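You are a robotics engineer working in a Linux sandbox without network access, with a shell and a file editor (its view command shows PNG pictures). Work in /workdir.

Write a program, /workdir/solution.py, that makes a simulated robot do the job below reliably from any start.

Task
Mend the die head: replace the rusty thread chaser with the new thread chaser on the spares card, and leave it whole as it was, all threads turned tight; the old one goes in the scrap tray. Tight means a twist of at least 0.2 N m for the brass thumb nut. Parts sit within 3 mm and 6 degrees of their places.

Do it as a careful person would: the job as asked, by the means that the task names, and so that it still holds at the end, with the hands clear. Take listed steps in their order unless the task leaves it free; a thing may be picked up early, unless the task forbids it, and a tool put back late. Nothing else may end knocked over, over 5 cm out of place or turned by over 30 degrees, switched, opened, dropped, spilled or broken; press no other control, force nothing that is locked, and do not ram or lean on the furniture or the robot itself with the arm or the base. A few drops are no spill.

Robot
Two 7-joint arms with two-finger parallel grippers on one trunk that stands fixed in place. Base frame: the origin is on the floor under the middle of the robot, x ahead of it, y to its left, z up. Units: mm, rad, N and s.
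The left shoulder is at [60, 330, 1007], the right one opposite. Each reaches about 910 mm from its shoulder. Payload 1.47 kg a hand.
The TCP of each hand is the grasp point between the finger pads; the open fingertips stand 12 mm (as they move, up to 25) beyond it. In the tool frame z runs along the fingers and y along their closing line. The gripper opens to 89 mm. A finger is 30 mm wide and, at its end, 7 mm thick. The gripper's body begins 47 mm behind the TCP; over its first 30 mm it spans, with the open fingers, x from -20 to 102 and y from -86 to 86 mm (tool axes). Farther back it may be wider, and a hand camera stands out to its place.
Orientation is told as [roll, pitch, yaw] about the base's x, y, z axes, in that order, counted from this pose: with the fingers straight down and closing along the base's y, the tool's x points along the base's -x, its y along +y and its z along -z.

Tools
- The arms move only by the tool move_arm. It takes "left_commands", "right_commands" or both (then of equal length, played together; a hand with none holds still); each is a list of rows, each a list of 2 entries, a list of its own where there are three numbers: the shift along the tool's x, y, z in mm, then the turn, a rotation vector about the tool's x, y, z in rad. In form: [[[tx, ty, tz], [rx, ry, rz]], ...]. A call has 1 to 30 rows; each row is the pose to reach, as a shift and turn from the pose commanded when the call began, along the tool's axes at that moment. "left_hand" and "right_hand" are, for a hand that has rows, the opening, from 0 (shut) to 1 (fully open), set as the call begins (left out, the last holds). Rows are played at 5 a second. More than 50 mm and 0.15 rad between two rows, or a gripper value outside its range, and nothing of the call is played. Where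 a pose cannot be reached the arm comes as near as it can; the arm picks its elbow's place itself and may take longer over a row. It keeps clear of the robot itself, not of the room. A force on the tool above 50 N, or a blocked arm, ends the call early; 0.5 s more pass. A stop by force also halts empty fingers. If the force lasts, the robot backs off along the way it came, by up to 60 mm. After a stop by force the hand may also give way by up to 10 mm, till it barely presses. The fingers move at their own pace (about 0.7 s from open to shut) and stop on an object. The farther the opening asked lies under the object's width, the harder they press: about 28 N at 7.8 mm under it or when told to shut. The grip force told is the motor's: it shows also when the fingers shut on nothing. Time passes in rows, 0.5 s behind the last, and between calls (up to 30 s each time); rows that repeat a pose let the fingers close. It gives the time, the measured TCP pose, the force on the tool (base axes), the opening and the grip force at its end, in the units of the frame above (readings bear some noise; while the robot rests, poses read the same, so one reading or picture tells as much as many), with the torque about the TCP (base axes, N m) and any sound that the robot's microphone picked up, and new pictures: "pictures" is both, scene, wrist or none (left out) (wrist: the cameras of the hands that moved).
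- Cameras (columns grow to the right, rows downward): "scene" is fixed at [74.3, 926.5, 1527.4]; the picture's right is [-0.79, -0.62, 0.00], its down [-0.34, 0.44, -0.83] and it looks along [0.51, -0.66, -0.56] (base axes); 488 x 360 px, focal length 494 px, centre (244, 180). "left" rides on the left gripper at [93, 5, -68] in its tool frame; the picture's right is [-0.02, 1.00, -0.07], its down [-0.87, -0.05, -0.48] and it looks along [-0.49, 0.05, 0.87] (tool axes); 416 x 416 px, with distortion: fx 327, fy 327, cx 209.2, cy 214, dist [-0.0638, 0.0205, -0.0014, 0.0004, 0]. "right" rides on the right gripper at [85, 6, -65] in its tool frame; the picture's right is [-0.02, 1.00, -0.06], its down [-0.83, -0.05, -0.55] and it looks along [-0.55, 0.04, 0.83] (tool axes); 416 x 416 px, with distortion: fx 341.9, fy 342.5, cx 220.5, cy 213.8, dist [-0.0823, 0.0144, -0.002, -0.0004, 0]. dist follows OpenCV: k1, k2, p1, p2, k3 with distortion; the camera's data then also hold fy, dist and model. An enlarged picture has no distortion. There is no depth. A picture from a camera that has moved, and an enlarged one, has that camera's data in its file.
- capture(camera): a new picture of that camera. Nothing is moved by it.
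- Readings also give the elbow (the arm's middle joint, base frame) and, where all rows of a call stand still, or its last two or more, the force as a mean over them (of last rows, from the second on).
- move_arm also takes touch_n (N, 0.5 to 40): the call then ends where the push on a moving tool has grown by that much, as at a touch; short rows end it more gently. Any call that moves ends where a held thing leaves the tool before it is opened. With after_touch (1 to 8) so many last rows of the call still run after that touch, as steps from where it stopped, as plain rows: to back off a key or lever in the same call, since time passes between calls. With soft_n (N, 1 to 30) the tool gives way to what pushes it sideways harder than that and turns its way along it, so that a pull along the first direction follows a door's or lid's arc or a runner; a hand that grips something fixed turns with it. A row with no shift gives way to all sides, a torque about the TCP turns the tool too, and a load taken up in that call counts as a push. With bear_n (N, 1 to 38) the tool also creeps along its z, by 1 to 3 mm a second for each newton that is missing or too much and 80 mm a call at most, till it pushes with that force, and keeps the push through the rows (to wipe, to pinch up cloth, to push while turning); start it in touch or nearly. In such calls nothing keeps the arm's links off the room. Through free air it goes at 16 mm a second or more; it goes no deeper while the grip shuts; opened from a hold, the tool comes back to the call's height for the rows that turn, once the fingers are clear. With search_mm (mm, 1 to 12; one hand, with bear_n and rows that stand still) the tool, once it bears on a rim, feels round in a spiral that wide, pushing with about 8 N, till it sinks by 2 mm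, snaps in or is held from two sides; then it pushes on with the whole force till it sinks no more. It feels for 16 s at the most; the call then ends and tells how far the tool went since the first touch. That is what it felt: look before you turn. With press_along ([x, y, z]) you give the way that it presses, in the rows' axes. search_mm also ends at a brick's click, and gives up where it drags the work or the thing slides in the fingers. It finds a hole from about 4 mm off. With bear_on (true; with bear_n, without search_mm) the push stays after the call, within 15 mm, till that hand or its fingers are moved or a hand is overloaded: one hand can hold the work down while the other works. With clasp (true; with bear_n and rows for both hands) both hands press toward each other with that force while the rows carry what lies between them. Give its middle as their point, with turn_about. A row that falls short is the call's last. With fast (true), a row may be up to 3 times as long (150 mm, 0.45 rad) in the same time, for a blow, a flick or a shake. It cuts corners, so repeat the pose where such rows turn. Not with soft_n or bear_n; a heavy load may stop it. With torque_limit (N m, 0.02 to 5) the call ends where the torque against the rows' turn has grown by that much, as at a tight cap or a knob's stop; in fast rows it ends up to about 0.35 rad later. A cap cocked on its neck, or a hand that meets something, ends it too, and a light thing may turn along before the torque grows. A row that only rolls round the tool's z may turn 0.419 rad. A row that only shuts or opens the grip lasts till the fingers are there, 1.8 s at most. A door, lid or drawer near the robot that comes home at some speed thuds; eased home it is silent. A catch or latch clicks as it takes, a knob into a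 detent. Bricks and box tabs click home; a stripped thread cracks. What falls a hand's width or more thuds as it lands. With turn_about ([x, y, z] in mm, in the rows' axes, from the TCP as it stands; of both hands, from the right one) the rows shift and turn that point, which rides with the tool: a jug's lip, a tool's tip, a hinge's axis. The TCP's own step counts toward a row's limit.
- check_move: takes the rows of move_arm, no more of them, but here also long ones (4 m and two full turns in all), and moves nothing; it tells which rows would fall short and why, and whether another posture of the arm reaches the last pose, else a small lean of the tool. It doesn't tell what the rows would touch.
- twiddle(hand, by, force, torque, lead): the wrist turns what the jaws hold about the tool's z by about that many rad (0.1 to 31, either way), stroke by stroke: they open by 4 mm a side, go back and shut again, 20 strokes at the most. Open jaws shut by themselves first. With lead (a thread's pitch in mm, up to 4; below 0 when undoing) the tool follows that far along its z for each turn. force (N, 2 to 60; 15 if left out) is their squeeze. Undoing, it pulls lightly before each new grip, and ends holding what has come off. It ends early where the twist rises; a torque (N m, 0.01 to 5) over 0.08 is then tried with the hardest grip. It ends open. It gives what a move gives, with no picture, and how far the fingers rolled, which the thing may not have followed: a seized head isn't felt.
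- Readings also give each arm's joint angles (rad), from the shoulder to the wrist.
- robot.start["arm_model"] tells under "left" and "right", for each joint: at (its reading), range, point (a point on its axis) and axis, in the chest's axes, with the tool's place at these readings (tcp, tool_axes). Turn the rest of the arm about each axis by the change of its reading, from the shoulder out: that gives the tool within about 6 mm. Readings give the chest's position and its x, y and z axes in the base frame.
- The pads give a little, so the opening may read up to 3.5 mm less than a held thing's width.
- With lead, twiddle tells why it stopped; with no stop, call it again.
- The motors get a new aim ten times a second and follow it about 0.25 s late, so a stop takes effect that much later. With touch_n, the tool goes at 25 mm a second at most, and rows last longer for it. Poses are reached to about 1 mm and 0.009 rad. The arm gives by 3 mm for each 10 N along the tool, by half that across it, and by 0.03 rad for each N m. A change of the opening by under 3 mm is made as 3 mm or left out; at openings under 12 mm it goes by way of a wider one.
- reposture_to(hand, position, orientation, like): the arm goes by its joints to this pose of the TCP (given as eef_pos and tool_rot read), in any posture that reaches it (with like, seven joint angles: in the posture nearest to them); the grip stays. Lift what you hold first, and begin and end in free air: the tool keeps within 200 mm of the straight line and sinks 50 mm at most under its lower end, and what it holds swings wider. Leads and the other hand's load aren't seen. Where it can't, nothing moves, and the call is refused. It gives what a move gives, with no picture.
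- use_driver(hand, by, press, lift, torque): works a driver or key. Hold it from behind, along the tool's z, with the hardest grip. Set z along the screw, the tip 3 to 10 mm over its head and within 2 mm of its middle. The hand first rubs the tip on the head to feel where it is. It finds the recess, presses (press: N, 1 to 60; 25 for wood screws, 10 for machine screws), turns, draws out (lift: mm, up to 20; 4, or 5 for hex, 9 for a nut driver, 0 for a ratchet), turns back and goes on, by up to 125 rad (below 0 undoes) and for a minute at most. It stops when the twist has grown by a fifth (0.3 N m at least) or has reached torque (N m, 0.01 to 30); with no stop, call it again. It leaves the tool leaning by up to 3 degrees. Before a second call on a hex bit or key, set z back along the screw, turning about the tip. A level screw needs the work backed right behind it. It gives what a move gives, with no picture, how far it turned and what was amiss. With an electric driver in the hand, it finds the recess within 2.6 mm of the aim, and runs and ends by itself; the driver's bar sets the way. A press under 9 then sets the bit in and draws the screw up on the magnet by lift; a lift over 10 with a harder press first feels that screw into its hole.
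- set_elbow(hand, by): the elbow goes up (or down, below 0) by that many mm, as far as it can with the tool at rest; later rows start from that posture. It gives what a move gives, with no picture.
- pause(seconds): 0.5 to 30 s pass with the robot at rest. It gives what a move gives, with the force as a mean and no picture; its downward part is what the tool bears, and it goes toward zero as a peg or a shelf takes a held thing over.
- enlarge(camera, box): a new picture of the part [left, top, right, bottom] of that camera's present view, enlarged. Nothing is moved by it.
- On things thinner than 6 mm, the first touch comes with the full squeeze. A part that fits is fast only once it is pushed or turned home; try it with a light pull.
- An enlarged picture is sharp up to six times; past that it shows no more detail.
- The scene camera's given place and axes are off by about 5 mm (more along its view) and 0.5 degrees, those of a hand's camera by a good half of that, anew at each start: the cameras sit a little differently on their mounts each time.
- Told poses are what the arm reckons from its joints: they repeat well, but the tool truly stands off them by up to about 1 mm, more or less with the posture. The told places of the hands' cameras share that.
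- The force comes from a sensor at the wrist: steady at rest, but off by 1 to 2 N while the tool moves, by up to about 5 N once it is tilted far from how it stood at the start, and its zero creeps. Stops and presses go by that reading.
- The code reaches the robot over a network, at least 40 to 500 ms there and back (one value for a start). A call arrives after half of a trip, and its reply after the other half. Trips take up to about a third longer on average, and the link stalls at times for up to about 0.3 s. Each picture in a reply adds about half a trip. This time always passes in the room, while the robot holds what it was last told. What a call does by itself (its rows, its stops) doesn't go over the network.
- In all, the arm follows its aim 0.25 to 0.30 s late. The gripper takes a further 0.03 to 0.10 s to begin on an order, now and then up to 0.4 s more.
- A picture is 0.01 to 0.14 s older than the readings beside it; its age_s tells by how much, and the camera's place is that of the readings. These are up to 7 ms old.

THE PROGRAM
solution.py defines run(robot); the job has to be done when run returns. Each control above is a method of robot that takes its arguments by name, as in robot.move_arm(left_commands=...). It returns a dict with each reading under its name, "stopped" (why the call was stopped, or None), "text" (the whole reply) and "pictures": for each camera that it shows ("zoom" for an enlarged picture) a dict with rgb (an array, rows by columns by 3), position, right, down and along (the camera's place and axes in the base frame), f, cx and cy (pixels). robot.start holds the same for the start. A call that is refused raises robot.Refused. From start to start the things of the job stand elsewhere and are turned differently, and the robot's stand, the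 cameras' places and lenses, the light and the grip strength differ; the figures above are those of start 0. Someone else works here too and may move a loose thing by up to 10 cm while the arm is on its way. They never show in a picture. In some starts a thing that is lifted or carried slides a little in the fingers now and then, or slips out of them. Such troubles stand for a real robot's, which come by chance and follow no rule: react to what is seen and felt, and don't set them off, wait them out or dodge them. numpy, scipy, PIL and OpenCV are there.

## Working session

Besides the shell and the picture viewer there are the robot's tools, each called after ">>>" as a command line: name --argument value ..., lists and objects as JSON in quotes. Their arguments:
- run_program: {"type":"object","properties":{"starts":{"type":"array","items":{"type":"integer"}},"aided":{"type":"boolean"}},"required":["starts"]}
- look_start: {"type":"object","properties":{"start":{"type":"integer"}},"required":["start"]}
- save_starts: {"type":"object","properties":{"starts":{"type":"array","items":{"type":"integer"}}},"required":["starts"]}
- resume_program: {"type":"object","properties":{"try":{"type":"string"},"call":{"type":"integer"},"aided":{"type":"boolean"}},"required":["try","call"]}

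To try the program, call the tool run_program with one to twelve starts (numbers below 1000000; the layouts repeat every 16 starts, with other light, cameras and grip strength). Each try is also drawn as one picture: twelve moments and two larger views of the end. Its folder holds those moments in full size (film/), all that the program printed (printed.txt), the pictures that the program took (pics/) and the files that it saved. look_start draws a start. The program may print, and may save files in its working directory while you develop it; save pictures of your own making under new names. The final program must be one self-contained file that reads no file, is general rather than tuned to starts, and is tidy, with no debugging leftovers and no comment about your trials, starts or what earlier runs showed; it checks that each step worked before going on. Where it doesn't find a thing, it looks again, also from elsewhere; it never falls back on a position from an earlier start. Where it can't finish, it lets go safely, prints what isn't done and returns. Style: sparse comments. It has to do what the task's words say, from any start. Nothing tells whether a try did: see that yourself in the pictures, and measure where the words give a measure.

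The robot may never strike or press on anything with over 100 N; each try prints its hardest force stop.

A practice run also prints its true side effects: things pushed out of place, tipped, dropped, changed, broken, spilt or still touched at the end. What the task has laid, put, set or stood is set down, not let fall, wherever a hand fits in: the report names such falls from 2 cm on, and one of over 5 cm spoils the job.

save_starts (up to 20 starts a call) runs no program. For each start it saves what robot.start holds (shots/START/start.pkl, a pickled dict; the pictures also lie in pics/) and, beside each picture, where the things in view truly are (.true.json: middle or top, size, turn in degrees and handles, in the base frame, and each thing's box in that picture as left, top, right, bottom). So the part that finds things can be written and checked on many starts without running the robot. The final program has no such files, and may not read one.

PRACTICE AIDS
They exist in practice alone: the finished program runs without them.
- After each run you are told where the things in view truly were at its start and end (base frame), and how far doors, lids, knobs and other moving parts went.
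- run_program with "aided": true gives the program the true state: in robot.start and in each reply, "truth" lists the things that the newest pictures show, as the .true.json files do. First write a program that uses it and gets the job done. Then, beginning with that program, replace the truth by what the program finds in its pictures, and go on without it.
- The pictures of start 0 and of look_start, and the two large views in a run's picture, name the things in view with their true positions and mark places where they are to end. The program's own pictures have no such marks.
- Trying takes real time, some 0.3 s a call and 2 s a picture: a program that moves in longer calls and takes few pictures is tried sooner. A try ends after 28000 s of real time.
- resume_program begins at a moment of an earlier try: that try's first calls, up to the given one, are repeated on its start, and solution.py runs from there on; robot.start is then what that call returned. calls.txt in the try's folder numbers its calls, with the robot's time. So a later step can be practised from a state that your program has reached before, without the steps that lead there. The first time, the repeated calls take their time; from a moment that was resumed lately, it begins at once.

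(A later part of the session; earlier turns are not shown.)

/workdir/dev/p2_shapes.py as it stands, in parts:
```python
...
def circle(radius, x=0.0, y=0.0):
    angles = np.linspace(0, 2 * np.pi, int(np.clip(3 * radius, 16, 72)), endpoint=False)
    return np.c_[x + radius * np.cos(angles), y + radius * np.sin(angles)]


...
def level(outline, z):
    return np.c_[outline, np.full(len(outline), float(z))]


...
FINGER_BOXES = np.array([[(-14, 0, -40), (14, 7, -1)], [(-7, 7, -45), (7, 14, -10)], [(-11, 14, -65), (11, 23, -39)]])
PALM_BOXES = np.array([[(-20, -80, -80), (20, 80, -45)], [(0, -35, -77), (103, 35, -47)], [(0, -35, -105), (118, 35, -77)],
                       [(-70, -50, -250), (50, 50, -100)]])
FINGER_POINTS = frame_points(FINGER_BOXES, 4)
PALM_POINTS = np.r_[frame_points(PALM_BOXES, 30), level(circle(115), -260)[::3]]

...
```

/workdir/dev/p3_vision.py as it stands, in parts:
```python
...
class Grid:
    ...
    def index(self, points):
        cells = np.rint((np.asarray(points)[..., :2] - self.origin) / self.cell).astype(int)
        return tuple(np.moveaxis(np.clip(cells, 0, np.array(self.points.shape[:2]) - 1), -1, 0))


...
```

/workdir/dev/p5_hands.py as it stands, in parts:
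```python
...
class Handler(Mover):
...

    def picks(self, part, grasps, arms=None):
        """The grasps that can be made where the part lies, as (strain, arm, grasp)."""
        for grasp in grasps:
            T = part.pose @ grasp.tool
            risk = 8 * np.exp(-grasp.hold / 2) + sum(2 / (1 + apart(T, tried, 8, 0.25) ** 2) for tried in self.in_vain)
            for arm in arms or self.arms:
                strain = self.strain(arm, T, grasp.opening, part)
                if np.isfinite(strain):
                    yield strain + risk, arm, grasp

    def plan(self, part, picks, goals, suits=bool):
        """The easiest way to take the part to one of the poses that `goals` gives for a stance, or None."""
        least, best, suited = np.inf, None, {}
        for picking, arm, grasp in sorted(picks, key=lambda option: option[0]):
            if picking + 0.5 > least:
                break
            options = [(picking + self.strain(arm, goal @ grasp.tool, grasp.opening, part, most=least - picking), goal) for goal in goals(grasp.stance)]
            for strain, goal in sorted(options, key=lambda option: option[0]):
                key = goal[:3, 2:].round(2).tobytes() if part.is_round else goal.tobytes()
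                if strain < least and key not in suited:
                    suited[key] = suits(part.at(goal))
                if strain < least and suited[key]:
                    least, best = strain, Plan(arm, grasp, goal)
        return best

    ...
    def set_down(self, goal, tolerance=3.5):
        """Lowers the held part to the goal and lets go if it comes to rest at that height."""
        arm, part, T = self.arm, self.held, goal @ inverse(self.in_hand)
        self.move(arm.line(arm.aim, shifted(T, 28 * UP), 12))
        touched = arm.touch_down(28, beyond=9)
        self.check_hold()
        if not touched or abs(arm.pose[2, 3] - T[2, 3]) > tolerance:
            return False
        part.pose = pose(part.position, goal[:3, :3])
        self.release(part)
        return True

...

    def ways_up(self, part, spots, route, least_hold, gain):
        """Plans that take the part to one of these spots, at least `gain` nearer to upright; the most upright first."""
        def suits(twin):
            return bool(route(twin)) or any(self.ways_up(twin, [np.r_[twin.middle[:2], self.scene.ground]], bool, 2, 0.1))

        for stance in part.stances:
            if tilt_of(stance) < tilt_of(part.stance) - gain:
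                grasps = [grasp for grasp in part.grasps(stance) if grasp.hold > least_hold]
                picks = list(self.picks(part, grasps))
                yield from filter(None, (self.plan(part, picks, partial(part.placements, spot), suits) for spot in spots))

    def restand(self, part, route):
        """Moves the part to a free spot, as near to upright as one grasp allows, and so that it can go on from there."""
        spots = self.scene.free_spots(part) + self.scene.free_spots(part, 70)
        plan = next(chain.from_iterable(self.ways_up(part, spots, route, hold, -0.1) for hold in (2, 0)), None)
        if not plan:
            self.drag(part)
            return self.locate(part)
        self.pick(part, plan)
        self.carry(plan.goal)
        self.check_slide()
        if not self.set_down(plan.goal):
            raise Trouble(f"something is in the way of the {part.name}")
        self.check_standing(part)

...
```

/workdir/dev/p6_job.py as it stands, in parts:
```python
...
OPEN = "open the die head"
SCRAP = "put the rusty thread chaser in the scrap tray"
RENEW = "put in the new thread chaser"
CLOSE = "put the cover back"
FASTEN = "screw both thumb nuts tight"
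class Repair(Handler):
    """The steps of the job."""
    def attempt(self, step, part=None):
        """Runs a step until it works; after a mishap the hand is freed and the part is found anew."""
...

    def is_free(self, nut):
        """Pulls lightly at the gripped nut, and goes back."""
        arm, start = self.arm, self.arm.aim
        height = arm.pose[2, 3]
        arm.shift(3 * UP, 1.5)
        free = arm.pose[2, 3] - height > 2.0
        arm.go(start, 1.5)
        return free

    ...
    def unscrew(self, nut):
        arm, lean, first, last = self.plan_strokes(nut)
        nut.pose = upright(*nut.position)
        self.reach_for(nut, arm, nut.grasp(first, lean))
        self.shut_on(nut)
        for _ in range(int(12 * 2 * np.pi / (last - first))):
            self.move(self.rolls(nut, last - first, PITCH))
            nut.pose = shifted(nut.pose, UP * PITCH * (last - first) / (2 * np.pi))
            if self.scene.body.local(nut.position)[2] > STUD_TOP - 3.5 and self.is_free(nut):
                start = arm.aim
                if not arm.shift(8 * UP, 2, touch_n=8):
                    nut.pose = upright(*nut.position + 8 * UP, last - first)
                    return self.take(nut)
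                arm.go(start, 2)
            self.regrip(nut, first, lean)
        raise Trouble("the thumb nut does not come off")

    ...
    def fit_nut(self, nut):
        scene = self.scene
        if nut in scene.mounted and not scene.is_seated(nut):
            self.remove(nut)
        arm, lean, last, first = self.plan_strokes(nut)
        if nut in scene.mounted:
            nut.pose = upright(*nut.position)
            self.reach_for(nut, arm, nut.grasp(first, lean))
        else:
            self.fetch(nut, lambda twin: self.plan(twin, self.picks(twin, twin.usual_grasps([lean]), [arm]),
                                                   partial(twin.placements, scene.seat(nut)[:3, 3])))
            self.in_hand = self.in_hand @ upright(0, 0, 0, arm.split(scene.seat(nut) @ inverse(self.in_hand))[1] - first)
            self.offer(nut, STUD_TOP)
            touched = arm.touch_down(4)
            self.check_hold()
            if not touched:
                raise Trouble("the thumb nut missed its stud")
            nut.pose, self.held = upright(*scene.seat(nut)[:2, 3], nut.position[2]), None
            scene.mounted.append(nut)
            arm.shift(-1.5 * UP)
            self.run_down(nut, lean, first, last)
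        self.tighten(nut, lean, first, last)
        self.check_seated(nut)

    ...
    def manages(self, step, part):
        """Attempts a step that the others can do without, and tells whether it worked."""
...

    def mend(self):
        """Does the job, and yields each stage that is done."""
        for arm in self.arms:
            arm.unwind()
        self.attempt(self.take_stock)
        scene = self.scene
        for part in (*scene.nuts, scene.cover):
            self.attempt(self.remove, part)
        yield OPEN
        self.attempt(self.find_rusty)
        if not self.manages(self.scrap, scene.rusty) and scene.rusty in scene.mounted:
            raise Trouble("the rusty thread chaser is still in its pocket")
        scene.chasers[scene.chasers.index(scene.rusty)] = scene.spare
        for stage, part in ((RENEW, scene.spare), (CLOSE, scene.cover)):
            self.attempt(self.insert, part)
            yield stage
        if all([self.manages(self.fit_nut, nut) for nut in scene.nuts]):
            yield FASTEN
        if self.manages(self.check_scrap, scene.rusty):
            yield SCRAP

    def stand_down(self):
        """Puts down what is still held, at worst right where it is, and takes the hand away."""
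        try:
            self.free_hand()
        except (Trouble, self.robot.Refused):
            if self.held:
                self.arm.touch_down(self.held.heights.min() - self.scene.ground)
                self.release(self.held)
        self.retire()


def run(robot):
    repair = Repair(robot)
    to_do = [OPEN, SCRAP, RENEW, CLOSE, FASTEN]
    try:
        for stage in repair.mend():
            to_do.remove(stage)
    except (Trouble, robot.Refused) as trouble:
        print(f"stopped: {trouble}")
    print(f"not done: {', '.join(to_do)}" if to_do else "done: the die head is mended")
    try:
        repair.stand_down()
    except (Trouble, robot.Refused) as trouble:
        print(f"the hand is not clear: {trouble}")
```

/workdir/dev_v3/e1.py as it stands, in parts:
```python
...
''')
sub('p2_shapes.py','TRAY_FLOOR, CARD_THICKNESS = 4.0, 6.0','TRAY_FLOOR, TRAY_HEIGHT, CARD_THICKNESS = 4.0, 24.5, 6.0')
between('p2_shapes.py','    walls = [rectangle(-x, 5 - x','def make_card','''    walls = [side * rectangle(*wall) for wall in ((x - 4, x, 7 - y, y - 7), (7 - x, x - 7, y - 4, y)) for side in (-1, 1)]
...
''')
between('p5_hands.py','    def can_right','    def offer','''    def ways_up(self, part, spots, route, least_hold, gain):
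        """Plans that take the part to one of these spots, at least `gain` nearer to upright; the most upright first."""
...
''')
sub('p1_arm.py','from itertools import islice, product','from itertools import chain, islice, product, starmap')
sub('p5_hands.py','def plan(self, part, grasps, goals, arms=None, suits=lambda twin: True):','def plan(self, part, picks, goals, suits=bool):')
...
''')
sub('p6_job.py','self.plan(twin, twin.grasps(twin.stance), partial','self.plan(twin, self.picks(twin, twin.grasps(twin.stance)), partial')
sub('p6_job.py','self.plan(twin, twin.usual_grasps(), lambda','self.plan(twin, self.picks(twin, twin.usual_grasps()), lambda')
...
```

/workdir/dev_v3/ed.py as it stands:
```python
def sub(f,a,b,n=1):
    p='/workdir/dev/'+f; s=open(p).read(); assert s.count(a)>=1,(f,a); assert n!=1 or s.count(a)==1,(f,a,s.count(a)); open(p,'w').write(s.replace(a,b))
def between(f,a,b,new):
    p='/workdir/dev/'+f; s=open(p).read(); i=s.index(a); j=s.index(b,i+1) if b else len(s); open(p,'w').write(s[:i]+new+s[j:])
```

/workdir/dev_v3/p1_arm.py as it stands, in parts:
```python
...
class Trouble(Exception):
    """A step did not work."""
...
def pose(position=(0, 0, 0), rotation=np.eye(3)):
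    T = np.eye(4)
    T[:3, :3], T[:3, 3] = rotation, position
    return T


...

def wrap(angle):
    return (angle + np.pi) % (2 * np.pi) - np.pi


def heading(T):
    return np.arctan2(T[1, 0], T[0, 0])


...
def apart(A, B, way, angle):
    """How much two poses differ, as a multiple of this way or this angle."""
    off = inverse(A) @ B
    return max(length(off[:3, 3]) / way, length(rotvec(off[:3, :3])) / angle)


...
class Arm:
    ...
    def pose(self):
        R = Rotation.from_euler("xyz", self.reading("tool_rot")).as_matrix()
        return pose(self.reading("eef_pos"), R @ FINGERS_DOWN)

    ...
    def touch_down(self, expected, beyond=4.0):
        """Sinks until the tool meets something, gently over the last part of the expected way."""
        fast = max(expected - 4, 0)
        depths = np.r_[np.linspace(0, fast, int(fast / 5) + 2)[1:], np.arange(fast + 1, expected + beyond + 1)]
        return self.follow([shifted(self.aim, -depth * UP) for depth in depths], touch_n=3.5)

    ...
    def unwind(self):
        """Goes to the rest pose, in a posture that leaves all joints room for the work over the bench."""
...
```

```bash
cd /workdir/dev; cp -r /workdir/dev /workdir/dev_v4; python3 - <<'E'
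from ed import *
between('p2_shapes.py','PALM_BOXES = ','FINGER_POINTS = ','''PALM_BOXES = np.array([[(-12, -84, -80), (12, 84, -45)],  # the fingers' links
                       [(-26, -52, -70), (26, 52, -45)], [(-33, -52, -105), (33, 52, -70)],  # the housing
                       [(-58, -18, -115), (-30, 18, -72)],  # the block on its back
                       [(30, -35, -77), (103, 35, -47)], [(30, -35, -105), (118, 35, -77)],  # the camera
                       [(-45, -55, -250), (50, 55, -105)]])  # the wrist
''')
sub('p2_shapes.py','level(circle(115), -260)[::3]','level(circle(110), -220)[::3]')
between('p5_hands.py','    def picks(','    def plan(','''    def risk(self, part, grasp):
        """High for a grasp that holds little of the part, or is like those that have failed."""
        T = part.pose @ grasp.tool
        return 8 * np.exp(-grasp.hold / 2) + sum(2 / (1 + apart(T, tried, 8, 0.25) ** 2) for tried in self.in_vain)

    def picks(self, part, grasps, arms=None):
        """The grasps that can be made where the part lies, as (strain, arm, grasp)."""
        for grasp, arm in product(grasps, arms or self.arms):
            strain = self.strain(arm, part.pose @ grasp.tool, grasp.opening, part)
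            if np.isfinite(strain):
                yield strain + self.risk(part, grasp), arm, grasp

''')
sub('p5_hands.py','def ways_up(self, part, spots, route, least_hold, gain)','def ways_up(self, part, spots, route, most_risk, gain)')
sub('p5_hands.py','bool, 2, 0.1))','bool, 3, 0.1))')
sub('p5_hands.py','if grasp.hold > least_hold]','if self.risk(part, grasp) < most_risk]')
sub('p5_hands.py','self.ways_up(part, spots, route, hold, -0.1) for hold in (2, 0))','self.ways_up(part, spots, route, risk, -0.1) for risk in (3, 9))')
between('p1_arm.py','def wrap(','def heading(','')
open('/workdir/dev/lib.py','a').write('\ndef wrap(angle): return (angle + np.pi) % (2 * np.pi) - np.pi\n')
sub('p6_job.py','def is_free(self, nut):','def is_free(self):')
sub('p6_job.py','self.is_free(nut)','self.is_free()',n=2)
E
export OMP_NUM_THREADS=1; (timeout 560 python3 t_plan.py 1 12 0 1 2 3 > /tmp/pa.txt 2>&1 &) ; timeout 560 python3 t_plan.py 2 12 6 7 8 9 > /tmp/pb.txt 2>&1; sleep 5; cat /tmp/pa.txt /tmp/pb.txt
```

```text
0 mb nut st 1 [688. -25.] gap 4 ['r w16 h2.7 t0.1>0.1 ->1.2', 'l w27 h6.0 t0.1>1.1 ->0.0'] 1s
0 chaser st 0 [661.  -7.] gap 29 [] 0s
0 mb nut st 3 [754.   7.] gap 1 ['l w16 h2.4 t0.5>1.1 ->1.6', 'l w27 h6.0 t0.0>0.4 ->1.2', 'l w27 h6.0 t0.1>1.1 ->0.0'] 2s
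0 chaser st 4 [745. 140.] gap 3 ['l w12 h6.0 t0.2>0.2 ->3.1', 'l w12 h6.0 t0.6>0.9 ->1.6', 'l w12 h6.0 t0.6>0.9 ->0.0'] 1s
0 mb nut st 2 [699. 187.] gap 21 ['l w27 h6.0 t0.0>0.4 ->1.2', 'l w27 h6.0 t0.1>1.1 ->0.0'] 1s
0 chaser st 0 [597.  33.] gap 12 ['l w34 h6.0 t0.0>0.0 ->0.0'] 1s
0 mb nut st 3 [751. 154.] gap 1 ['l w16 h3.5 t0.0>0.0 ->3.1', 'l w16 h2.4 t0.5>1.1 ->1.6', 'l w27 h6.0 t0.0>0.4 ->1.2', 'l w27 h2.3 t0.6>0.6 ->0.0'] 4s
0 chaser st 1 [762. 113.] gap 1 ['l w12 h2.7 t1.1>0.5 ->0.0'] 0s
0 mb nut st 1 [667. -21.] gap 20 ['r w27 h6.0 t0.1>1.1 ->0.0'] 0s
0 chaser st 3 [630. 163.] gap 10 ['l w34 h2.6 t1.1>0.5 ->0.0'] 0s
0 mb nut st 2 [745. 141.] gap 1 ['l w16 h2.4 t1.1>1.1 ->1.6', 'l w27 h6.0 t0.0>0.4 ->1.2', 'l w27 h3.0 t0.1>1.1 ->0.0'] 2s
0 chaser st 1 [758.  68.] gap 3 ['l w21 h6.0 t0.2>0.2 ->1.6', 'l w12 h2.2 t0.9>0.6 ->0.0'] 1s
1 mb nut st 1 [611.  80.] gap 13 ['l w27 h5.8 t0.9>0.3 ->0.0'] 0s
1 chaser st 1 [554. -39.] gap 58 ['r w11 h6.0 t0.5>1.1 ->0.0'] 0s
1 mb nut st 2 [682. -64.] gap 4 ['l w27 h5.9 t0.3>0.1 ->1.2', 'r w27 h6.0 t0.1>1.1 ->0.0'] 1s
1 chaser st 2 [577.   5.] gap 3 ['l w21 h6.0 t0.0>0.0 ->1.6', 'l w34 h2.6 t1.1>0.5 ->0.0'] 1s
1 mb nut st 0 [575.  -9.] gap 24 [] 0s
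1 chaser st 4 [714.  92.] gap 2 ['l w11 h2.5 t0.0>0.0 ->3.1', 'r w11 h6.0 t0.5>1.1 ->1.6', 'r w11 h6.0 t0.5>1.1 ->0.0'] 1s
1 mb nut st 3 [670. -47.] gap 2 ['l w15 h2.4 t0.5>1.1 ->1.6', 'r w27 h6.0 t0.0>0.4 ->1.2', 'r w27 h6.0 t0.1>1.1 ->0.0'] 2s
1 chaser st 4 [615.  -5.] gap 1 ['l w11 h4.6 t1.1>0.5 ->1.6', 'r w11 h6.0 t0.5>1.1 ->0.0'] 1s
1 mb nut st 3 [563. -12.] gap 33 ['l w15 h2.4 t0.5>1.1 ->1.6', 'r w27 h4.8 t0.5>1.1 ->0.0'] 1s
1 chaser st 4 [553. -84.] gap 21 ['l w11 h6.0 t0.6>0.9 ->1.6', 'r w11 h6.0 t0.5>1.1 ->0.0'] 0s
1 mb nut st 0 [628. -11.] gap 1 [] 0s
1 chaser st 4 [622. 100.] gap 3 ['l w11 h6.0 t0.0>0.0 ->3.1', 'l w11 h6.0 t0.6>0.9 ->1.6', 'r w11 h2.2 t0.9>0.6 ->0.0'] 1s
2 mb nut st 3 [603.   8.] gap 10 ['l w16 h2.4 t0.5>1.1 ->1.6', 'l w24 h3.9 t0.0>0.4 ->1.2', 'r w28 h4.8 t0.1>1.1 ->0.0'] 2s
2 chaser st 3 [708. -21.] gap 4 ['r w22 h3.8 t0.9>0.6 ->1.6', 'r w12 h6.0 t0.9>0.6 ->0.0'] 1s
2 mb nut st 1 [571. 181.] gap 2 ['l w28 h5.8 t0.4>0.8 ->0.0'] 0s
2 chaser st 3 [592.   2.] gap 2 ['r w35 h5.6 t0.0>0.0 ->1.6', 'l w35 h3.1 t1.1>0.5 ->0.0'] 1s
2 mb nut st 1 [692.  -4.] gap 10 ['l w28 h6.0 t0.4>0.4 ->1.2', 'r w28 h5.7 t0.6>0.6 ->0.0'] 1s
2 chaser st 4 [653. 195.] gap 3 ['l w35 h2.5 t0.0>0.0 ->3.1', 'l w12 h6.0 t0.5>1.1 ->1.6', 'l w12 h6.0 t0.5>1.1 ->0.0'] 1s
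2 mb nut st 0 [558. 145.] gap 1 [] 0s
2 chaser st 4 [562.  49.] gap 0 ['r w12 h6.0 t0.0>0.0 ->3.1', 'r w12 h6.0 t0.5>1.1 ->1.6', 'l w12 h6.0 t0.9>0.6 ->0.0'] 1s
2 mb nut st 3 [680.  19.] gap 12 ['r w16 h2.6 t1.1>0.5 ->1.6', 'l w24 h3.9 t0.0>0.4 ->1.2', 'r w28 h4.8 t0.1>1.1 ->0.0'] 2s
2 chaser st 4 [675.  -4.] gap 5 ['r w12 h6.0 t1.1>0.5 ->1.6', 'r w12 h6.0 t0.5>1.1 ->0.0'] 0s
2 mb nut st 0 [577.  26.] gap 1 [] 0s
2 chaser st 1 [657.  19.] gap 0 ['l w12 h3.5 t0.0>0.0 ->1.6', 'l w12 h6.0 t0.6>0.9 ->0.0'] 1s
3 mb nut st 1 [636. 210.] gap 24 ['l w26 h5.5 t0.9>0.3 ->0.0'] 0s
3 chaser st 1 [746.  68.] gap 13 ['l w11 h3.7 t0.5>1.1 ->0.0'] 0s
3 mb nut st 2 [598.  89.] gap 1 ['l w22 h2.6 t0.0>0.4 ->1.2', 'r w26 h3.0 t0.1>1.1 ->0.0'] 1s
3 chaser st 2 [607. 198.] gap 0 ['l w32 h2.8 t0.0>0.0 ->1.6', 'r w32 h2.6 t1.1>0.5 ->0.0'] 1s
3 mb nut st 0 [630. 216.] gap 20 [] 0s
3 chaser st 1 [628.  48.] gap 25 ['l w11 h6.0 t0.9>0.6 ->0.0'] 0s
3 mb nut st 1 [734. 163.] gap 1 ['l w26 h2.5 t0.4>0.4 ->1.2', 'l w26 h3.0 t0.1>1.1 ->0.0'] 1s
3 chaser st 0 [730.  82.] gap 0 [] 0s
3 mb nut st 0 [707.  53.] gap 1 [] 0s
3 chaser st 1 [708. 228.] gap 26 ['l w20 h6.0 t0.0>0.0 ->1.6', 'r w11 h2.4 t0.9>0.6 ->0.0'] 1s
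3 mb nut st 0 [595. 117.] gap 4 [] 0s
3 chaser st 2 [742. 114.] gap 4 ['l w20 h5.5 t0.2>0.2 ->1.6', 'r w32 h2.6 t1.1>0.5 ->0.0'] 1s
6 mb nut st 3 [594. -45.] gap 21 ['l w16 h2.4 t0.5>1.1 ->1.6', 'l w24 h3.9 t0.0>0.4 ->1.2', 'l w27 h3.0 t0.1>1.1 ->0.0'] 2s
6 chaser st 0 [ 554. -147.] gap 21 [] 0s
6 mb nut st 2 [ 760. -124.] gap 2 ['r w24 h2.4 t0.3>0.3 ->1.6', 'r w27 h6.0 t0.0>0.4 ->1.2', 'l w27 h4.0 t0.1>1.1 ->0.0'] 2s
6 chaser st 0 [ 745. -193.] gap 1 [] 0s
6 mb nut st 2 [ 561. -145.] gap 5 ['r w24 h2.6 t0.0>0.4 ->1.2', 'r w27 h6.0 t0.1>1.1 ->0.0'] 1s
6 chaser st 1 [ 726. -108.] gap 21 ['l w12 h6.0 t0.9>0.6 ->0.0'] 0s
6 mb nut st 1 [ 738. -175.] gap 1 ['r w27 h2.4 t0.1>0.1 ->1.2', 'r w27 h6.0 t0.1>1.1 ->0.0'] 1s
6 chaser st 1 [ 761. -123.] gap 2 ['r w12 h2.2 t0.9>0.6 ->0.0'] 0s
6 mb nut st 1 [ 714. -213.] gap 28 ['r w27 h6.0 t0.1>1.1 ->0.0'] 0s
6 chaser st 4 [753. -43.] gap 3 ['l w12 h6.0 t0.5>0.5 ->3.1', 'r w12 h2.7 t0.5>1.1 ->1.6', 'l w12 h2.4 t0.9>0.6 ->0.0'] 1s
6 mb nut st 0 [693. -62.] gap 1 [] 0s
6 chaser st 2 [753. -90.] gap 2 ['r w21 h5.7 t0.2>0.2 ->1.6', 'r w34 h2.6 t1.1>0.5 ->0.0'] 1s
7 mb nut st 2 [773. -37.] gap 14 ['l w27 h5.8 t0.5>0.1 ->1.2', 'l w27 h5.8 t0.9>0.3 ->0.0'] 1s
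7 chaser st 3 [ 756. -157.] gap 12 ['r w34 h3.3 t0.2>0.2 ->1.6', 'l w34 h2.6 t1.1>0.5 ->0.0'] 1s
7 mb nut st 0 [721. -28.] gap 3 [] 0s
7 chaser st 4 [ 771. -143.] gap 3 ['r w12 h6.0 t0.2>0.2 ->3.1', 'l w12 h6.0 t0.5>1.1 ->1.6', 'r w12 h4.6 t0.5>1.1 ->0.0'] 1s
7 mb nut st 1 [602.  78.] gap 49 ['l w27 h5.5 t0.4>0.8 ->0.0'] 0s
7 chaser st 1 [ 751. -148.] gap 21 ['r w21 h6.0 t0.2>0.2 ->1.6', 'l w12 h6.0 t0.9>0.6 ->0.0'] 1s
7 mb nut st 1 [586. -25.] gap 2 ['l w27 h3.0 t1.0>0.2 ->0.0'] 0s
7 chaser st 3 [694. -98.] gap 2 ['r w34 h2.3 t0.0>0.0 ->1.6', 'r w34 h2.0 t0.9>0.6 ->0.0'] 1s
7 mb nut st 1 [570.  84.] gap 56 ['r w27 h5.4 t0.6>0.6 ->0.0'] 0s
7 chaser st 4 [564.  48.] gap 40 ['l w12 h6.0 t0.5>1.1 ->1.6', 'l w12 h6.0 t0.5>1.1 ->0.0'] 0s
7 mb nut st 1 [ 606. -128.] gap 1 ['r w27 h6.0 t0.1>1.1 ->0.0'] 0s
7 chaser st 4 [ 692. -108.] gap 2 ['r w12 h6.0 t0.0>0.0 ->3.1', 'l w12 h6.0 t1.1>0.5 ->1.6', 'l w12 h6.0 t0.5>1.1 ->0.0'] 1s
8 mb nut st 3 [585. 104.] gap 2 ['l w15 h2.4 t0.5>1.1 ->1.6', 'l w27 h6.0 t0.0>0.4 ->1.2', 'l w27 h6.0 t0.1>1.1 ->0.0'] 2s
8 chaser st 1 [569.  13.] gap 21 ['l w11 h6.0 t0.5>1.1 ->0.0'] 0s
8 mb nut st 1 [771.   6.] gap 2 ['r w23 h2.9 t0.4>0.4 ->1.2', 'l w27 h2.5 t0.6>0.6 ->0.0'] 1s
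8 chaser st 1 [665.   7.] gap 0 ['r w11 h6.0 t0.9>0.6 ->0.0'] 0s
8 mb nut st 1 [634.   4.] gap 9 ['r w27 h5.8 t1.0>0.2 ->0.0'] 0s
8 chaser st 4 [758.  77.] gap 5 ['l w11 h6.0 t0.3>0.3 ->3.1', 'l w11 h6.0 t0.6>0.9 ->1.6', 'l w11 h3.7 t0.5>1.1 ->0.0'] 1s
8 mb nut st 0 [584.  68.] gap 0 ['l w27 h3.5 t0.0>0.0 ->0.0'] 6s
8 chaser st 0 [728.  89.] gap 3 [] 0s
8 mb nut st 1 [618. 195.] gap 32 ['l w27 h6.0 t0.1>1.1 ->0.0'] 0s
8 chaser st 1 [630. 142.] gap 8 ['l w11 h6.0 t0.5>1.1 ->0.0'] 0s
8 mb nut st 1 [646. 166.] gap 3 ['l w15 h2.4 t0.1>0.1 ->1.2', 'l w27 h4.0 t0.1>1.1 ->0.0'] 1s
8 chaser st 3 [660. -14.] gap 2 ['l w21 h6.0 t0.0>0.0 ->1.6', 'r w34 h2.6 t1.1>0.5 ->0.0'] 1s
9 mb nut st 3 [664. -87.] gap 8 ['l w15 h2.4 t0.5>1.1 ->1.6', 'r w27 h4.8 t0.5>1.1 ->0.0'] 1s
9 chaser st 0 [635. -95.] gap 13 [] 0s
9 mb nut st 2 [653.  48.] gap 1 ['l w27 h5.3 t1.1>0.5 ->0.0'] 0s
9 chaser st 0 [663. -82.] gap 2 ['r w12 h6.0 t0.0>0.0 ->0.0'] 1s
9 mb nut st 3 [583. -64.] gap 41 ['l w15 h2.4 t0.5>1.1 ->1.6', 'r w27 h4.8 t0.5>1.1 ->0.0'] 1s
9 chaser st 1 [743.  63.] gap 9 ['l w21 h6.0 t0.2>0.2 ->1.6', 'l w12 h6.0 t0.9>0.6 ->0.0'] 1s
9 mb nut st 1 [755.  28.] gap 4 ['FAIL'] 1s
9 chaser st 0 [776. -22.] gap 2 [] 0s
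9 mb nut st 3 [655. 117.] gap 49 ['l w15 h2.4 t0.5>1.1 ->1.6', 'l w23 h3.9 t0.0>0.4 ->1.2', 'l w27 h6.0 t0.1>1.1 ->0.0'] 2s
9 chaser st 4 [546. -95.] gap 40 ['r w12 h6.0 t0.9>0.6 ->1.6', 'r w12 h6.0 t0.5>1.1 ->0.0'] 0s
9 mb nut st 2 [750. -40.] gap 3 ['FAIL'] 1s
9 chaser st 3 [766. -22.] gap 1 ['l w21 h2.5 t0.5>0.5 ->1.6', 'l w34 h2.0 t0.9>0.6 ->0.0'] 1s
```

```bash
cd /workdir/runs; for s in 116; do grep -n -B22 -A3 "missed its stud" 027_start$s/log.txt | head -40 | cut -c1-220; done; grep -n -B8 -A3 "fell short" 027_start110/log.txt | head -16 | cut -c1-420;  grep -n -B14 -A1 "in the way of" 027_start113/log.txt | head -18 | cut -c1-220
```

```text
788-           support thumb nut@[627.8 -44.8 810.2 y-84.7 t0.9] s1.002 (v70) 0.51
789-         > track_head (v69) None
790-           support die head@[624.3 -5.2 742.2 y95.4 t0.0] s1.002 (v69) 0.82
791-         < track_head True cpu 0.2
792-         697 r 2 [627.8 -44.8 852.8 y34.2 t179.8] e [ 0.  -0.5  0. ] F [-0.6  0.2 -0.5] M 0.0 w 27.3 j [-0.3  1.2  1.3]   
793-         look 71
794-         > check_slide
795-           look 72
796-           support thumb nut@[628.0 -44.6 813.6 y-84.7 t0.0] s1.002 (v72) 0.98
797-           support thumb nut@[628.0 -44.6 813.7 y-84.7 t0.0] s1.002 (v72) 0.98
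798-           support thumb nut@[628.1 -44.6 813.7 y-84.7 t0.0] s1.002 (v72) 0.98
799-           support thumb nut@[627.7 -44.8 807.9 y-84.7 t0.4] s1.002 (v72) 0.51
800-         > track_head (v69,v71) None
801-           support die head@[624.3 -5.2 742.0 y95.4 t0.0] s1.002 (v69,v71) 0.81
802-         < track_head True cpu 0.4
803-         699 r 2 [627.8 -44.7 846.2 y34.2 t179.8] e [ 0.  -0.4 -0.4] F [-0.1  0.3 -0.8] M 0.0 w 27.3 j [-0.3  1.2  1.3]   
804-         700 r 4 [627.9 -44.8 846.4 y34.2 t179.8] e [ 0.1 -0.5 -0.2] F [-0.3  0.3 -0.6] M 0.0 w 27.3 j [-0.3  1.2  1.3] {'touch_n': 5}  
805-         701 r 3 [627.9 -44.8 846.4 y34.2 t179.8] e [ 0.2 -0.8 -0.3] F [-0.2  0.2 -0.8] M -0.01 w 27.3 j [-0.3  1.2  1.3] {'touch_n': 5}  
806-         702 r 3 [627.3 -43.6 846.3 y34.7 t179.8] e [-0.3  0.1 -0.5] F [-0.1  0.1 -0.9] M -0.01 w 27.3 j [-0.3  1.2  1.3] {'touch_n': 5}  
807-         704 r 3 [627.9 -44.5 847.2 y34.7 t179.8] e [-0.  -0.4  0.2] F [-0.2  0.3 -0.8] M -0.01 w 27.3 j [-0.3  1.2  1.3] {'touch_n': 5}  
808-       < offer 12.12 cpu 0.9
809-       706 r 9 [627.8 -44.2 839.9 y34.7 t179.8] e [0.  0.1 1.3] F [-0.7 -0.3  1.9] M 0.0 w 27.3 j [-0.3  1.2  1.3] {'touch_n': 3.5}  
810:       !! fit_nut Trouble('the thumb nut missed its stud')
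811-     > free_hand
812-       708 r 3 [627.8 -44.2 839.9 y34.7 t179.8] e [0.  0.1 1.3] F [-0.5 -0.2  2.2] M 0.0 w 27.3 j [-0.3  1.2  1.3]   
813-       > park
417-         480 r 18 [684.7 61.0 780.5 y-139.0 t176.4] e [0. 0. 0.] F [1.  0.4 0.1] M 0.0 w 11.3 j [0.4 1.4 0.8] {'touch_n': 3.5} row 16 (right hand): the force on the tool changed by as much as 
418-         > release rusty thread chaser@[683.6 60.1 740.0 y-138.8 t0.0]
419-           482 r 1 [684.0 59.9 780.8 y-138.9 t176.4] e [-0.7 -1.1  0.3] F [ 0.7  0.2 -0.3] M 0.01 w 15.1 j [0.3 1.3 0.8]   
420-           483 r 3 [683.9 59.7 793.2 y-139.0 t176.4] e [-0.8 -1.3  0.1] F [ 0.9  0.2 -0.4] M 0.01 w 15.1 j [0.3 1.3 0.8] {'touch_n': 15}  
421-       < set_down True cpu 0.0
422-       > check_standing rusty thread chaser@[683.6 60.1 740.0 y-138.8 t0.0]
423-         485 r 5 [682.6 59.1 854.3 y-139.0 t176.2] e [0. 0. 0.] F [ 0.9  0.2 -0.2] M 0.01 w 15.1 j [0.4 1.3 0.7]   SHORT
424-         ['right hand out of reach, approached as far as the arm can: row 5 (row 5: the arm is stretched; short by 14.0 mm and 0.0 rad)', "right joints allow a turn about the tool's z of: [3.316, -2.967]"] [ 0.43  1.3   0.71  0.39 -0.68  1.47 -0.04]
425:         !! check_standing Trouble('the right arm fell short')
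426:       !! scrap Trouble('the right arm fell short')
427-     > free_hand
428-       486 r 3 [682.5 59.1 854.1 y-139.0 t176.2] e [-0.1  0.  -0.2] F [ 0.8  0.3 -0.1] M 0.01 w 15.1 j [0.4 1.3 0.7]   
429-     > retire
776-           800 r 5 [674.6 -78.9 798.4 y158.2 t168.1] e [0.  0.1 0.2] F [-0.7 -1.6 -1.1] M -0.02 w 21.3 j [0.1 1.1 0.5] {'touch_n': 25}  
777-         > carry [640.3 -75.7 759.1 y-80.9 t90.0]
778-           802 r 2 [674.3 -78.5 813.9 y158.2 t168.2] e [-0.3  0.5 -0.6] F [-0.5 -2.1 -1. ] M -0.03 w 21.3 j [0.1 1.1 0.5]   
779-           806 r 13 [616.0 -90.0 804.9 y-170.5 t117.2] e [-0.1  0.2  0.1] F [ 3.8  1.5 -0.5] M -0.13 w 21.3 j [0.4 0.5 0.1]   
780-         > check_slide
781-           look 74
782-           support new thread chaser@[640.2 -76.2 792.8 y-132.7 t89.7] s0.979 (v74) 0.82
783-           support new thread chaser@[640.3 -76.2 790.9 y-163.2 t89.7] s0.979 (v74) 0.90
784-           support new thread chaser@[640.4 -76.2 790.4 y-163.3 t89.7] s0.979 (v74) 0.91
785-           support new thread chaser@[640.5 -76.2 789.9 y-163.4 t89.7] s0.979 (v74) 0.89
786-         > set_down [640.3 -75.7 759.1 y-80.9 t90.0]
787-           808 r 1 [615.8 -90.1 800.1 y-170.4 t115.2] e [ 0.4  0.2 -0.5] F [ 3.9  1.6 -0.4] M -0.13 w 21.3 j [0.4 0.5 0.1]   
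788-           812 r 18 [616.0 -90.3 768.4 y-170.5 t115.2] e [0. 0. 0.] F [4.  1.6 0.3] M -0.14 w 21.3 j [0.4 0.6 0.1] {'touch_n': 3.5} row 17 (right hand): the force on the tool changed by as much as 
789-         < set_down False cpu 0.0
790:         !! restand Trouble('something is in the way of the new thread chaser')
791:       !! fetch Trouble('something is in the way of the new thread chaser')
792:     !! insert Trouble('something is in the way of the new thread chaser')
793-   > free_hand
```

```bash
cd /workdir/dev; python3 - <<'E'
from ed import *
sub('p6_job.py','arm.touch_down(4)','arm.touch_down(4, beyond=6)')
sub('p5_hands.py','if not touched or abs(arm.pose[2, 3] - T[2, 3]) > tolerance:','if not touched or arm.pose[2, 3] > T[2, 3] + tolerance:')
sub('p5_hands.py','and lets go if it comes to rest at that height.','and lets go, unless it is held up above it.')
between('p6_job.py','    def mend(','    def stand_down(','''    def mend(self, done):
        """Does the job, and notes for each stage whether it is done."""
        for arm in self.arms:
            arm.unwind()
        self.attempt(self.take_stock)
        scene = self.scene
        for part in (*scene.nuts, scene.cover):
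            self.attempt(self.remove, part)
        done[OPEN] = True
        self.attempt(self.find_rusty)
        done[SCRAP] = self.manages(self.scrap, scene.rusty)
        if scene.rusty in scene.mounted:
            raise Trouble("the rusty thread chaser is still in its pocket")
        scene.chasers[scene.chasers.index(scene.rusty)] = scene.spare
        for stage, part in ((RENEW, scene.spare), (CLOSE, scene.cover)):
            self.attempt(self.insert, part)
            done[stage] = True
        done[FASTEN] = all([self.manages(self.fit_nut, nut) for nut in scene.nuts])
        done[SCRAP] = self.manages(self.check_scrap, scene.rusty)

''')
between('p6_job.py','def run(robot):',None,'''def run(robot):
    repair = Repair(robot)
    done = dict.fromkeys((OPEN, SCRAP, RENEW, CLOSE, FASTEN), False)
    try:
        repair.mend(done)
    except (Trouble, robot.Refused) as trouble:
        print(f"stopped: {trouble}")
    to_do = [stage for stage in done if not done[stage]]
    print(f"not done: {', '.join(to_do)}" if to_do else "done: the die head is mended")
    try:
        repair.stand_down()
    except (Trouble, robot.Refused) as trouble:
        print(f"the hand is not clear: {trouble}")
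''')
E
awk 'length>126{print FILENAME":"FNR": "length": "$0}' p[0-9]_*.py
```

```text
p2_shapes.py:206: 127:     """A pair of faces to grip: the point between them, axes with y as the closing line, their distance and half their size."""
p2_shapes.py:223: 135:         self.colour, self.pinches, self.nip, self.play, self.stances, self.likenesses = colour, pinches, nip, play, stances, likenesses
p2_shapes.py:292: 127:     return Part("cover", "blue", solids, marks, pinches=[Pinch((0, 0, 12), turn(), 2 * BOSS_RADIUS, (0, 5))], nip=7.8, play=11,
p3_vision.py:86: 134:         """Direction (as a doubled angle) and clarity of the picture's edges on a grid of pixels; those of known things count less."""
p3_vision.py:115: 130:         """Per visible piece of the thing's edges: its place, its normal, the way in mm to the edge seen, that edge's strength."""
p3_vision.py:154: 131:                     row[:, 7 * index:7 * index + 7] = np.c_[normal @ frame, np.cross(arms, normal) @ frame, (arms * normal).sum(1)]
p3_vision.py:197: 128:         return cv2.fillConvexPoly(np.zeros(self.points.shape[:2], np.uint8), cv2.convexHull(np.ascontiguousarray(cells)), 1) > 0
p3_vision.py:224: 136:                 share = cv2.GaussianBlur(sample(np.float32(view.looks(colour)), lattice.points), (0, 0), 0.15 * thing.size.max() / cell)
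p3_vision.py:229: 132:         score = (base + sum(seen * view.match(twin, field, step).take(cells) for view, field, step, cells, seen in sources)) / count
p4_scene.py:43: 134:         things = [thing for thing in (self.body, *self.parts, self.tray, self.card, self.leaflet) if thing and thing.pose is not None]
p4_scene.py:66: 140:         self.mounted = [other for other in self.mounted if other is not part] + [part] * bool(self.is_seated(part, 9 * (part in self.nuts)))
p4_scene.py:70: 134:         return tilt_of(part.pose) < 0.2 and part.heights.min() < self.ground + 8 and self.body.gap(part.world(part.corners)).min() > 0
p4_scene.py:124: 134:             room = np.minimum(room, self.grid.depth(~self.grid.hull(thing.world(thing.corners))) - (18 if thing is self.spare else 5))
p4_scene.py:128: 130:         """Places on the bare bench for the part, the best first: with this margin all round, close by and away from the edges."""
p4_scene.py:192: 136:             before, behind = (self.bare[self.grid.index(foot[:3, 3] + x * foot[:3, 0] + np.outer(along, foot[:3, 1]))] for x in (-3, 4))
p4_scene.py:206: 127:         region = np.all([ndimage.binary_fill_holes(ndimage.binary_closing(shares > 0.55, iterations=3)) for shares in maps], 0)
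p4_scene.py:223: 129:         return disc_mean(odd, self.grid, 0.5 * part.radius) - 1.5 * disc_mean(odd, self.grid, part.radius + 22, part.radius + 10)
p4_scene.py:227: 129:         poses = (part.around(np.zeros(3), turn(z=yaw) @ stance) for stance in part.stances for yaw in np.arange(24) * np.pi / 12)
p4_scene.py:239: 142:             rankings = [sorted(scores, key=lambda twin: -scores[twin] - weight * blotches[self.grid.index(twin.middle)]) for weight in (1, 0)]
p4_scene.py:243: 131:             scores[twin] += max(self.likeliest([twin], views, 0.0)[0], 0.8 * support(twin, views, self.others(part, self.leaflet)))
p4_scene.py:247: 132:         """Whether the part is above the bench, and what is lower than the die head's top is in a pocket, in the bore or outside."""
p5_hands.py:52: 127:         heights = np.array([T[2, 3] + (relief[scene.grid.index(cloud)] - cloud[:, 2]).max() for T, cloud in zip(path, clouds)])
p5_hands.py:69: 134:             if all(self.scene.clearance(P, arm.opening, self.held) > 0 and arm.spare_reach(P, rolled=False) > -3 for P in path[1:-1]):
p5_hands.py:236: 152:             options = [(picking + self.strain(arm, goal @ grasp.tool, grasp.opening, part, most=least - picking), goal) for goal in goals(grasp.stance)]
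p5_hands.py:339: 130:             return self.strain(arm, shifted(T, 2 * UP), self.grasp.opening) + 0.4 * length(rotvec((inverse(arm.aim) @ T)[:3, :3]))
p6_job.py:48: 141:             strains = np.array([self.strain(arm, seat @ grasp.tool, grasp.opening, nut) for grasp in (nut.grasp(yaw, lean) for yaw in yaws)])
p6_job.py:143: 139:         goal = self.fetch(rusty, lambda twin: self.plan(twin, self.picks(twin, twin.grasps(twin.stance)), partial(twin.placements, floor)))
p6_job.py:175: 128:         self.fetch(part, lambda twin: self.plan(twin, self.picks(twin, twin.usual_grasps()), lambda stance: [scene.seat(part)]))
p6_job.py:182: 127:                     arm.follow([shifted(arm.aim, -way * UP) for way in np.arange(1, arm.aim[2, 3] - bottom + 4)], touch_n=push)
```

```bash
cd /workdir/dev; awk 'length>120 && length<=126{print FILENAME":"FNR": "$0}' p[0-9]_*.py; which black ruff autopep8 yapf pyflakes 2>/dev/null
```

```text
p1_arm.py:160:         return [pose(start[:3, 3] + k * shift, turn(*(tilt0 + k * (tilt1 - tilt0))) @ hand_axes(yaw0 + k * (yaw1 - yaw0)))
p1_arm.py:220:                                                      orientation=[0, 0, 0.3 * self.sign], like=self.REST_POSTURE.tolist())
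p2_shapes.py:188:     walls = [side * rectangle(*wall) for wall in ((x - 4, x, 7 - y, y - 7), (7 - x, x - 7, y - 4, y)) for side in (-1, 1)]
p2_shapes.py:291:     marks = [loop(circle(12.1), BOSS_TOP)] + [loop(circle(4.8, x), COVER_THICKNESS) for x in (-STUD_OFFSET, STUD_OFFSET)]
p2_shapes.py:307:     solids = [Prism(rectangle(-14.4, 14.4, -5.52, 5.52), 0, 21.4), Prism(rectangle(-19.35, -14.1, -5.35, 5.35), 12.7, 21.2)]
p2_shapes.py:308:     pinches = [Pinch((0, 0, 12), turn(), CHASER_WIDTH, (12, 7.5)), Pinch((-2.5, 0, 16.5), turn(z=np.pi / 2), 34.2, (4, 3)),
p3_vision.py:55:         """Per pixel: redness, blueness and brightness as logarithms relative to the bench top, and the brightness's slope."""
p3_vision.py:139:     """Moves things onto the edges seen. spreads: per thing the doubt along and about the frame's axes, and in its scale.
p3_vision.py:162:             step = np.linalg.solve(trusted @ rows + np.eye(len(doubt)), trusted @ ways - moved / np.maximum(doubt, 1e-9))
p4_scene.py:51:         return upright(0, 0, POCKET_FLOOR, np.pi / 4 + np.pi / 2 * self.chasers.index(part)) @ pose((POCKET_OFFSET, 0, 0))
p4_scene.py:81:                 solids += [Prism(apply(seat, level(solid.outline, 0))[:, :2], solid.low + seat[2, 3], solid.high + seat[2, 3])
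p4_scene.py:115:         solids = [thing.world(solid.corners) for thing in self.others(self.leaflet, *left_out) for solid in thing.solids]
p4_scene.py:144:         spots, half, rises, yaws = islice(peaks(blue, grid, 60), 5), 30, np.arange(-36, 37, 3), np.arange(0, np.pi, 0.08)
p4_scene.py:146:             spots, half, rises, yaws = [self.body.position], 120, [0], heading(self.body.pose) + np.arange(-0.72, 0.73, 0.08)
p4_scene.py:219:         """For each cell of the map, how much it looks like a lone thing of the part's size that is not accounted for."""
p4_scene.py:226:         """Where on the bench the part may lie, by pictures from high up; every other place is chosen by its edges alone."""
p4_scene.py:231:         patches += [Grid(tile, 40, 1.4) for tile in Grid((690, self.body.position[1]), (160, 360), 80).points.reshape(-1, 2)]
p4_scene.py:255:         """How well the pictures bear the part out; zero if it cannot lie so, or shows too little, or in the wrong colour."""
p4_scene.py:275:         proof, twin = self.likeliest([guess] + [part.at(guess.pose @ likeness) for likeness in part.likenesses], views, tilt)
p5_hands.py:26:         strain = 4 * length(tilt) + 0.25 * abs(arm.sign * yaw - 0.4) + 1.5 * np.exp(-spare / 40) + 0.3 * (arm is not self.arm)
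p5_hands.py:99:         """Aims a camera at a point that lies `back` mm beyond the TCP, with the wrist swung outward by about `swing`."""
p5_hands.py:103:             axes = turn(lean * np.sin(bearing), -lean * np.cos(bearing)) @ hand_axes(bearing + arm.sign * (swing + extra))
p5_hands.py:357:             return bool(route(twin)) or any(self.ways_up(twin, [np.r_[twin.middle[:2], self.scene.ground]], bool, 3, 0.1))
p5_hands.py:363:                 yield from filter(None, (self.plan(part, picks, partial(part.placements, spot), suits) for spot in spots))
p5_hands.py:366:         """Moves the part to a free spot, as near to upright as one grasp allows, and so that it can go on from there."""
p5_hands.py:411:         """Lines the held part up over its seat, its foot just above the height `rim`; gives the way down to the seat."""
p6_job.py:208:             self.in_hand = self.in_hand @ upright(0, 0, 0, arm.split(scene.seat(nut) @ inverse(self.in_hand))[1] - first)
```

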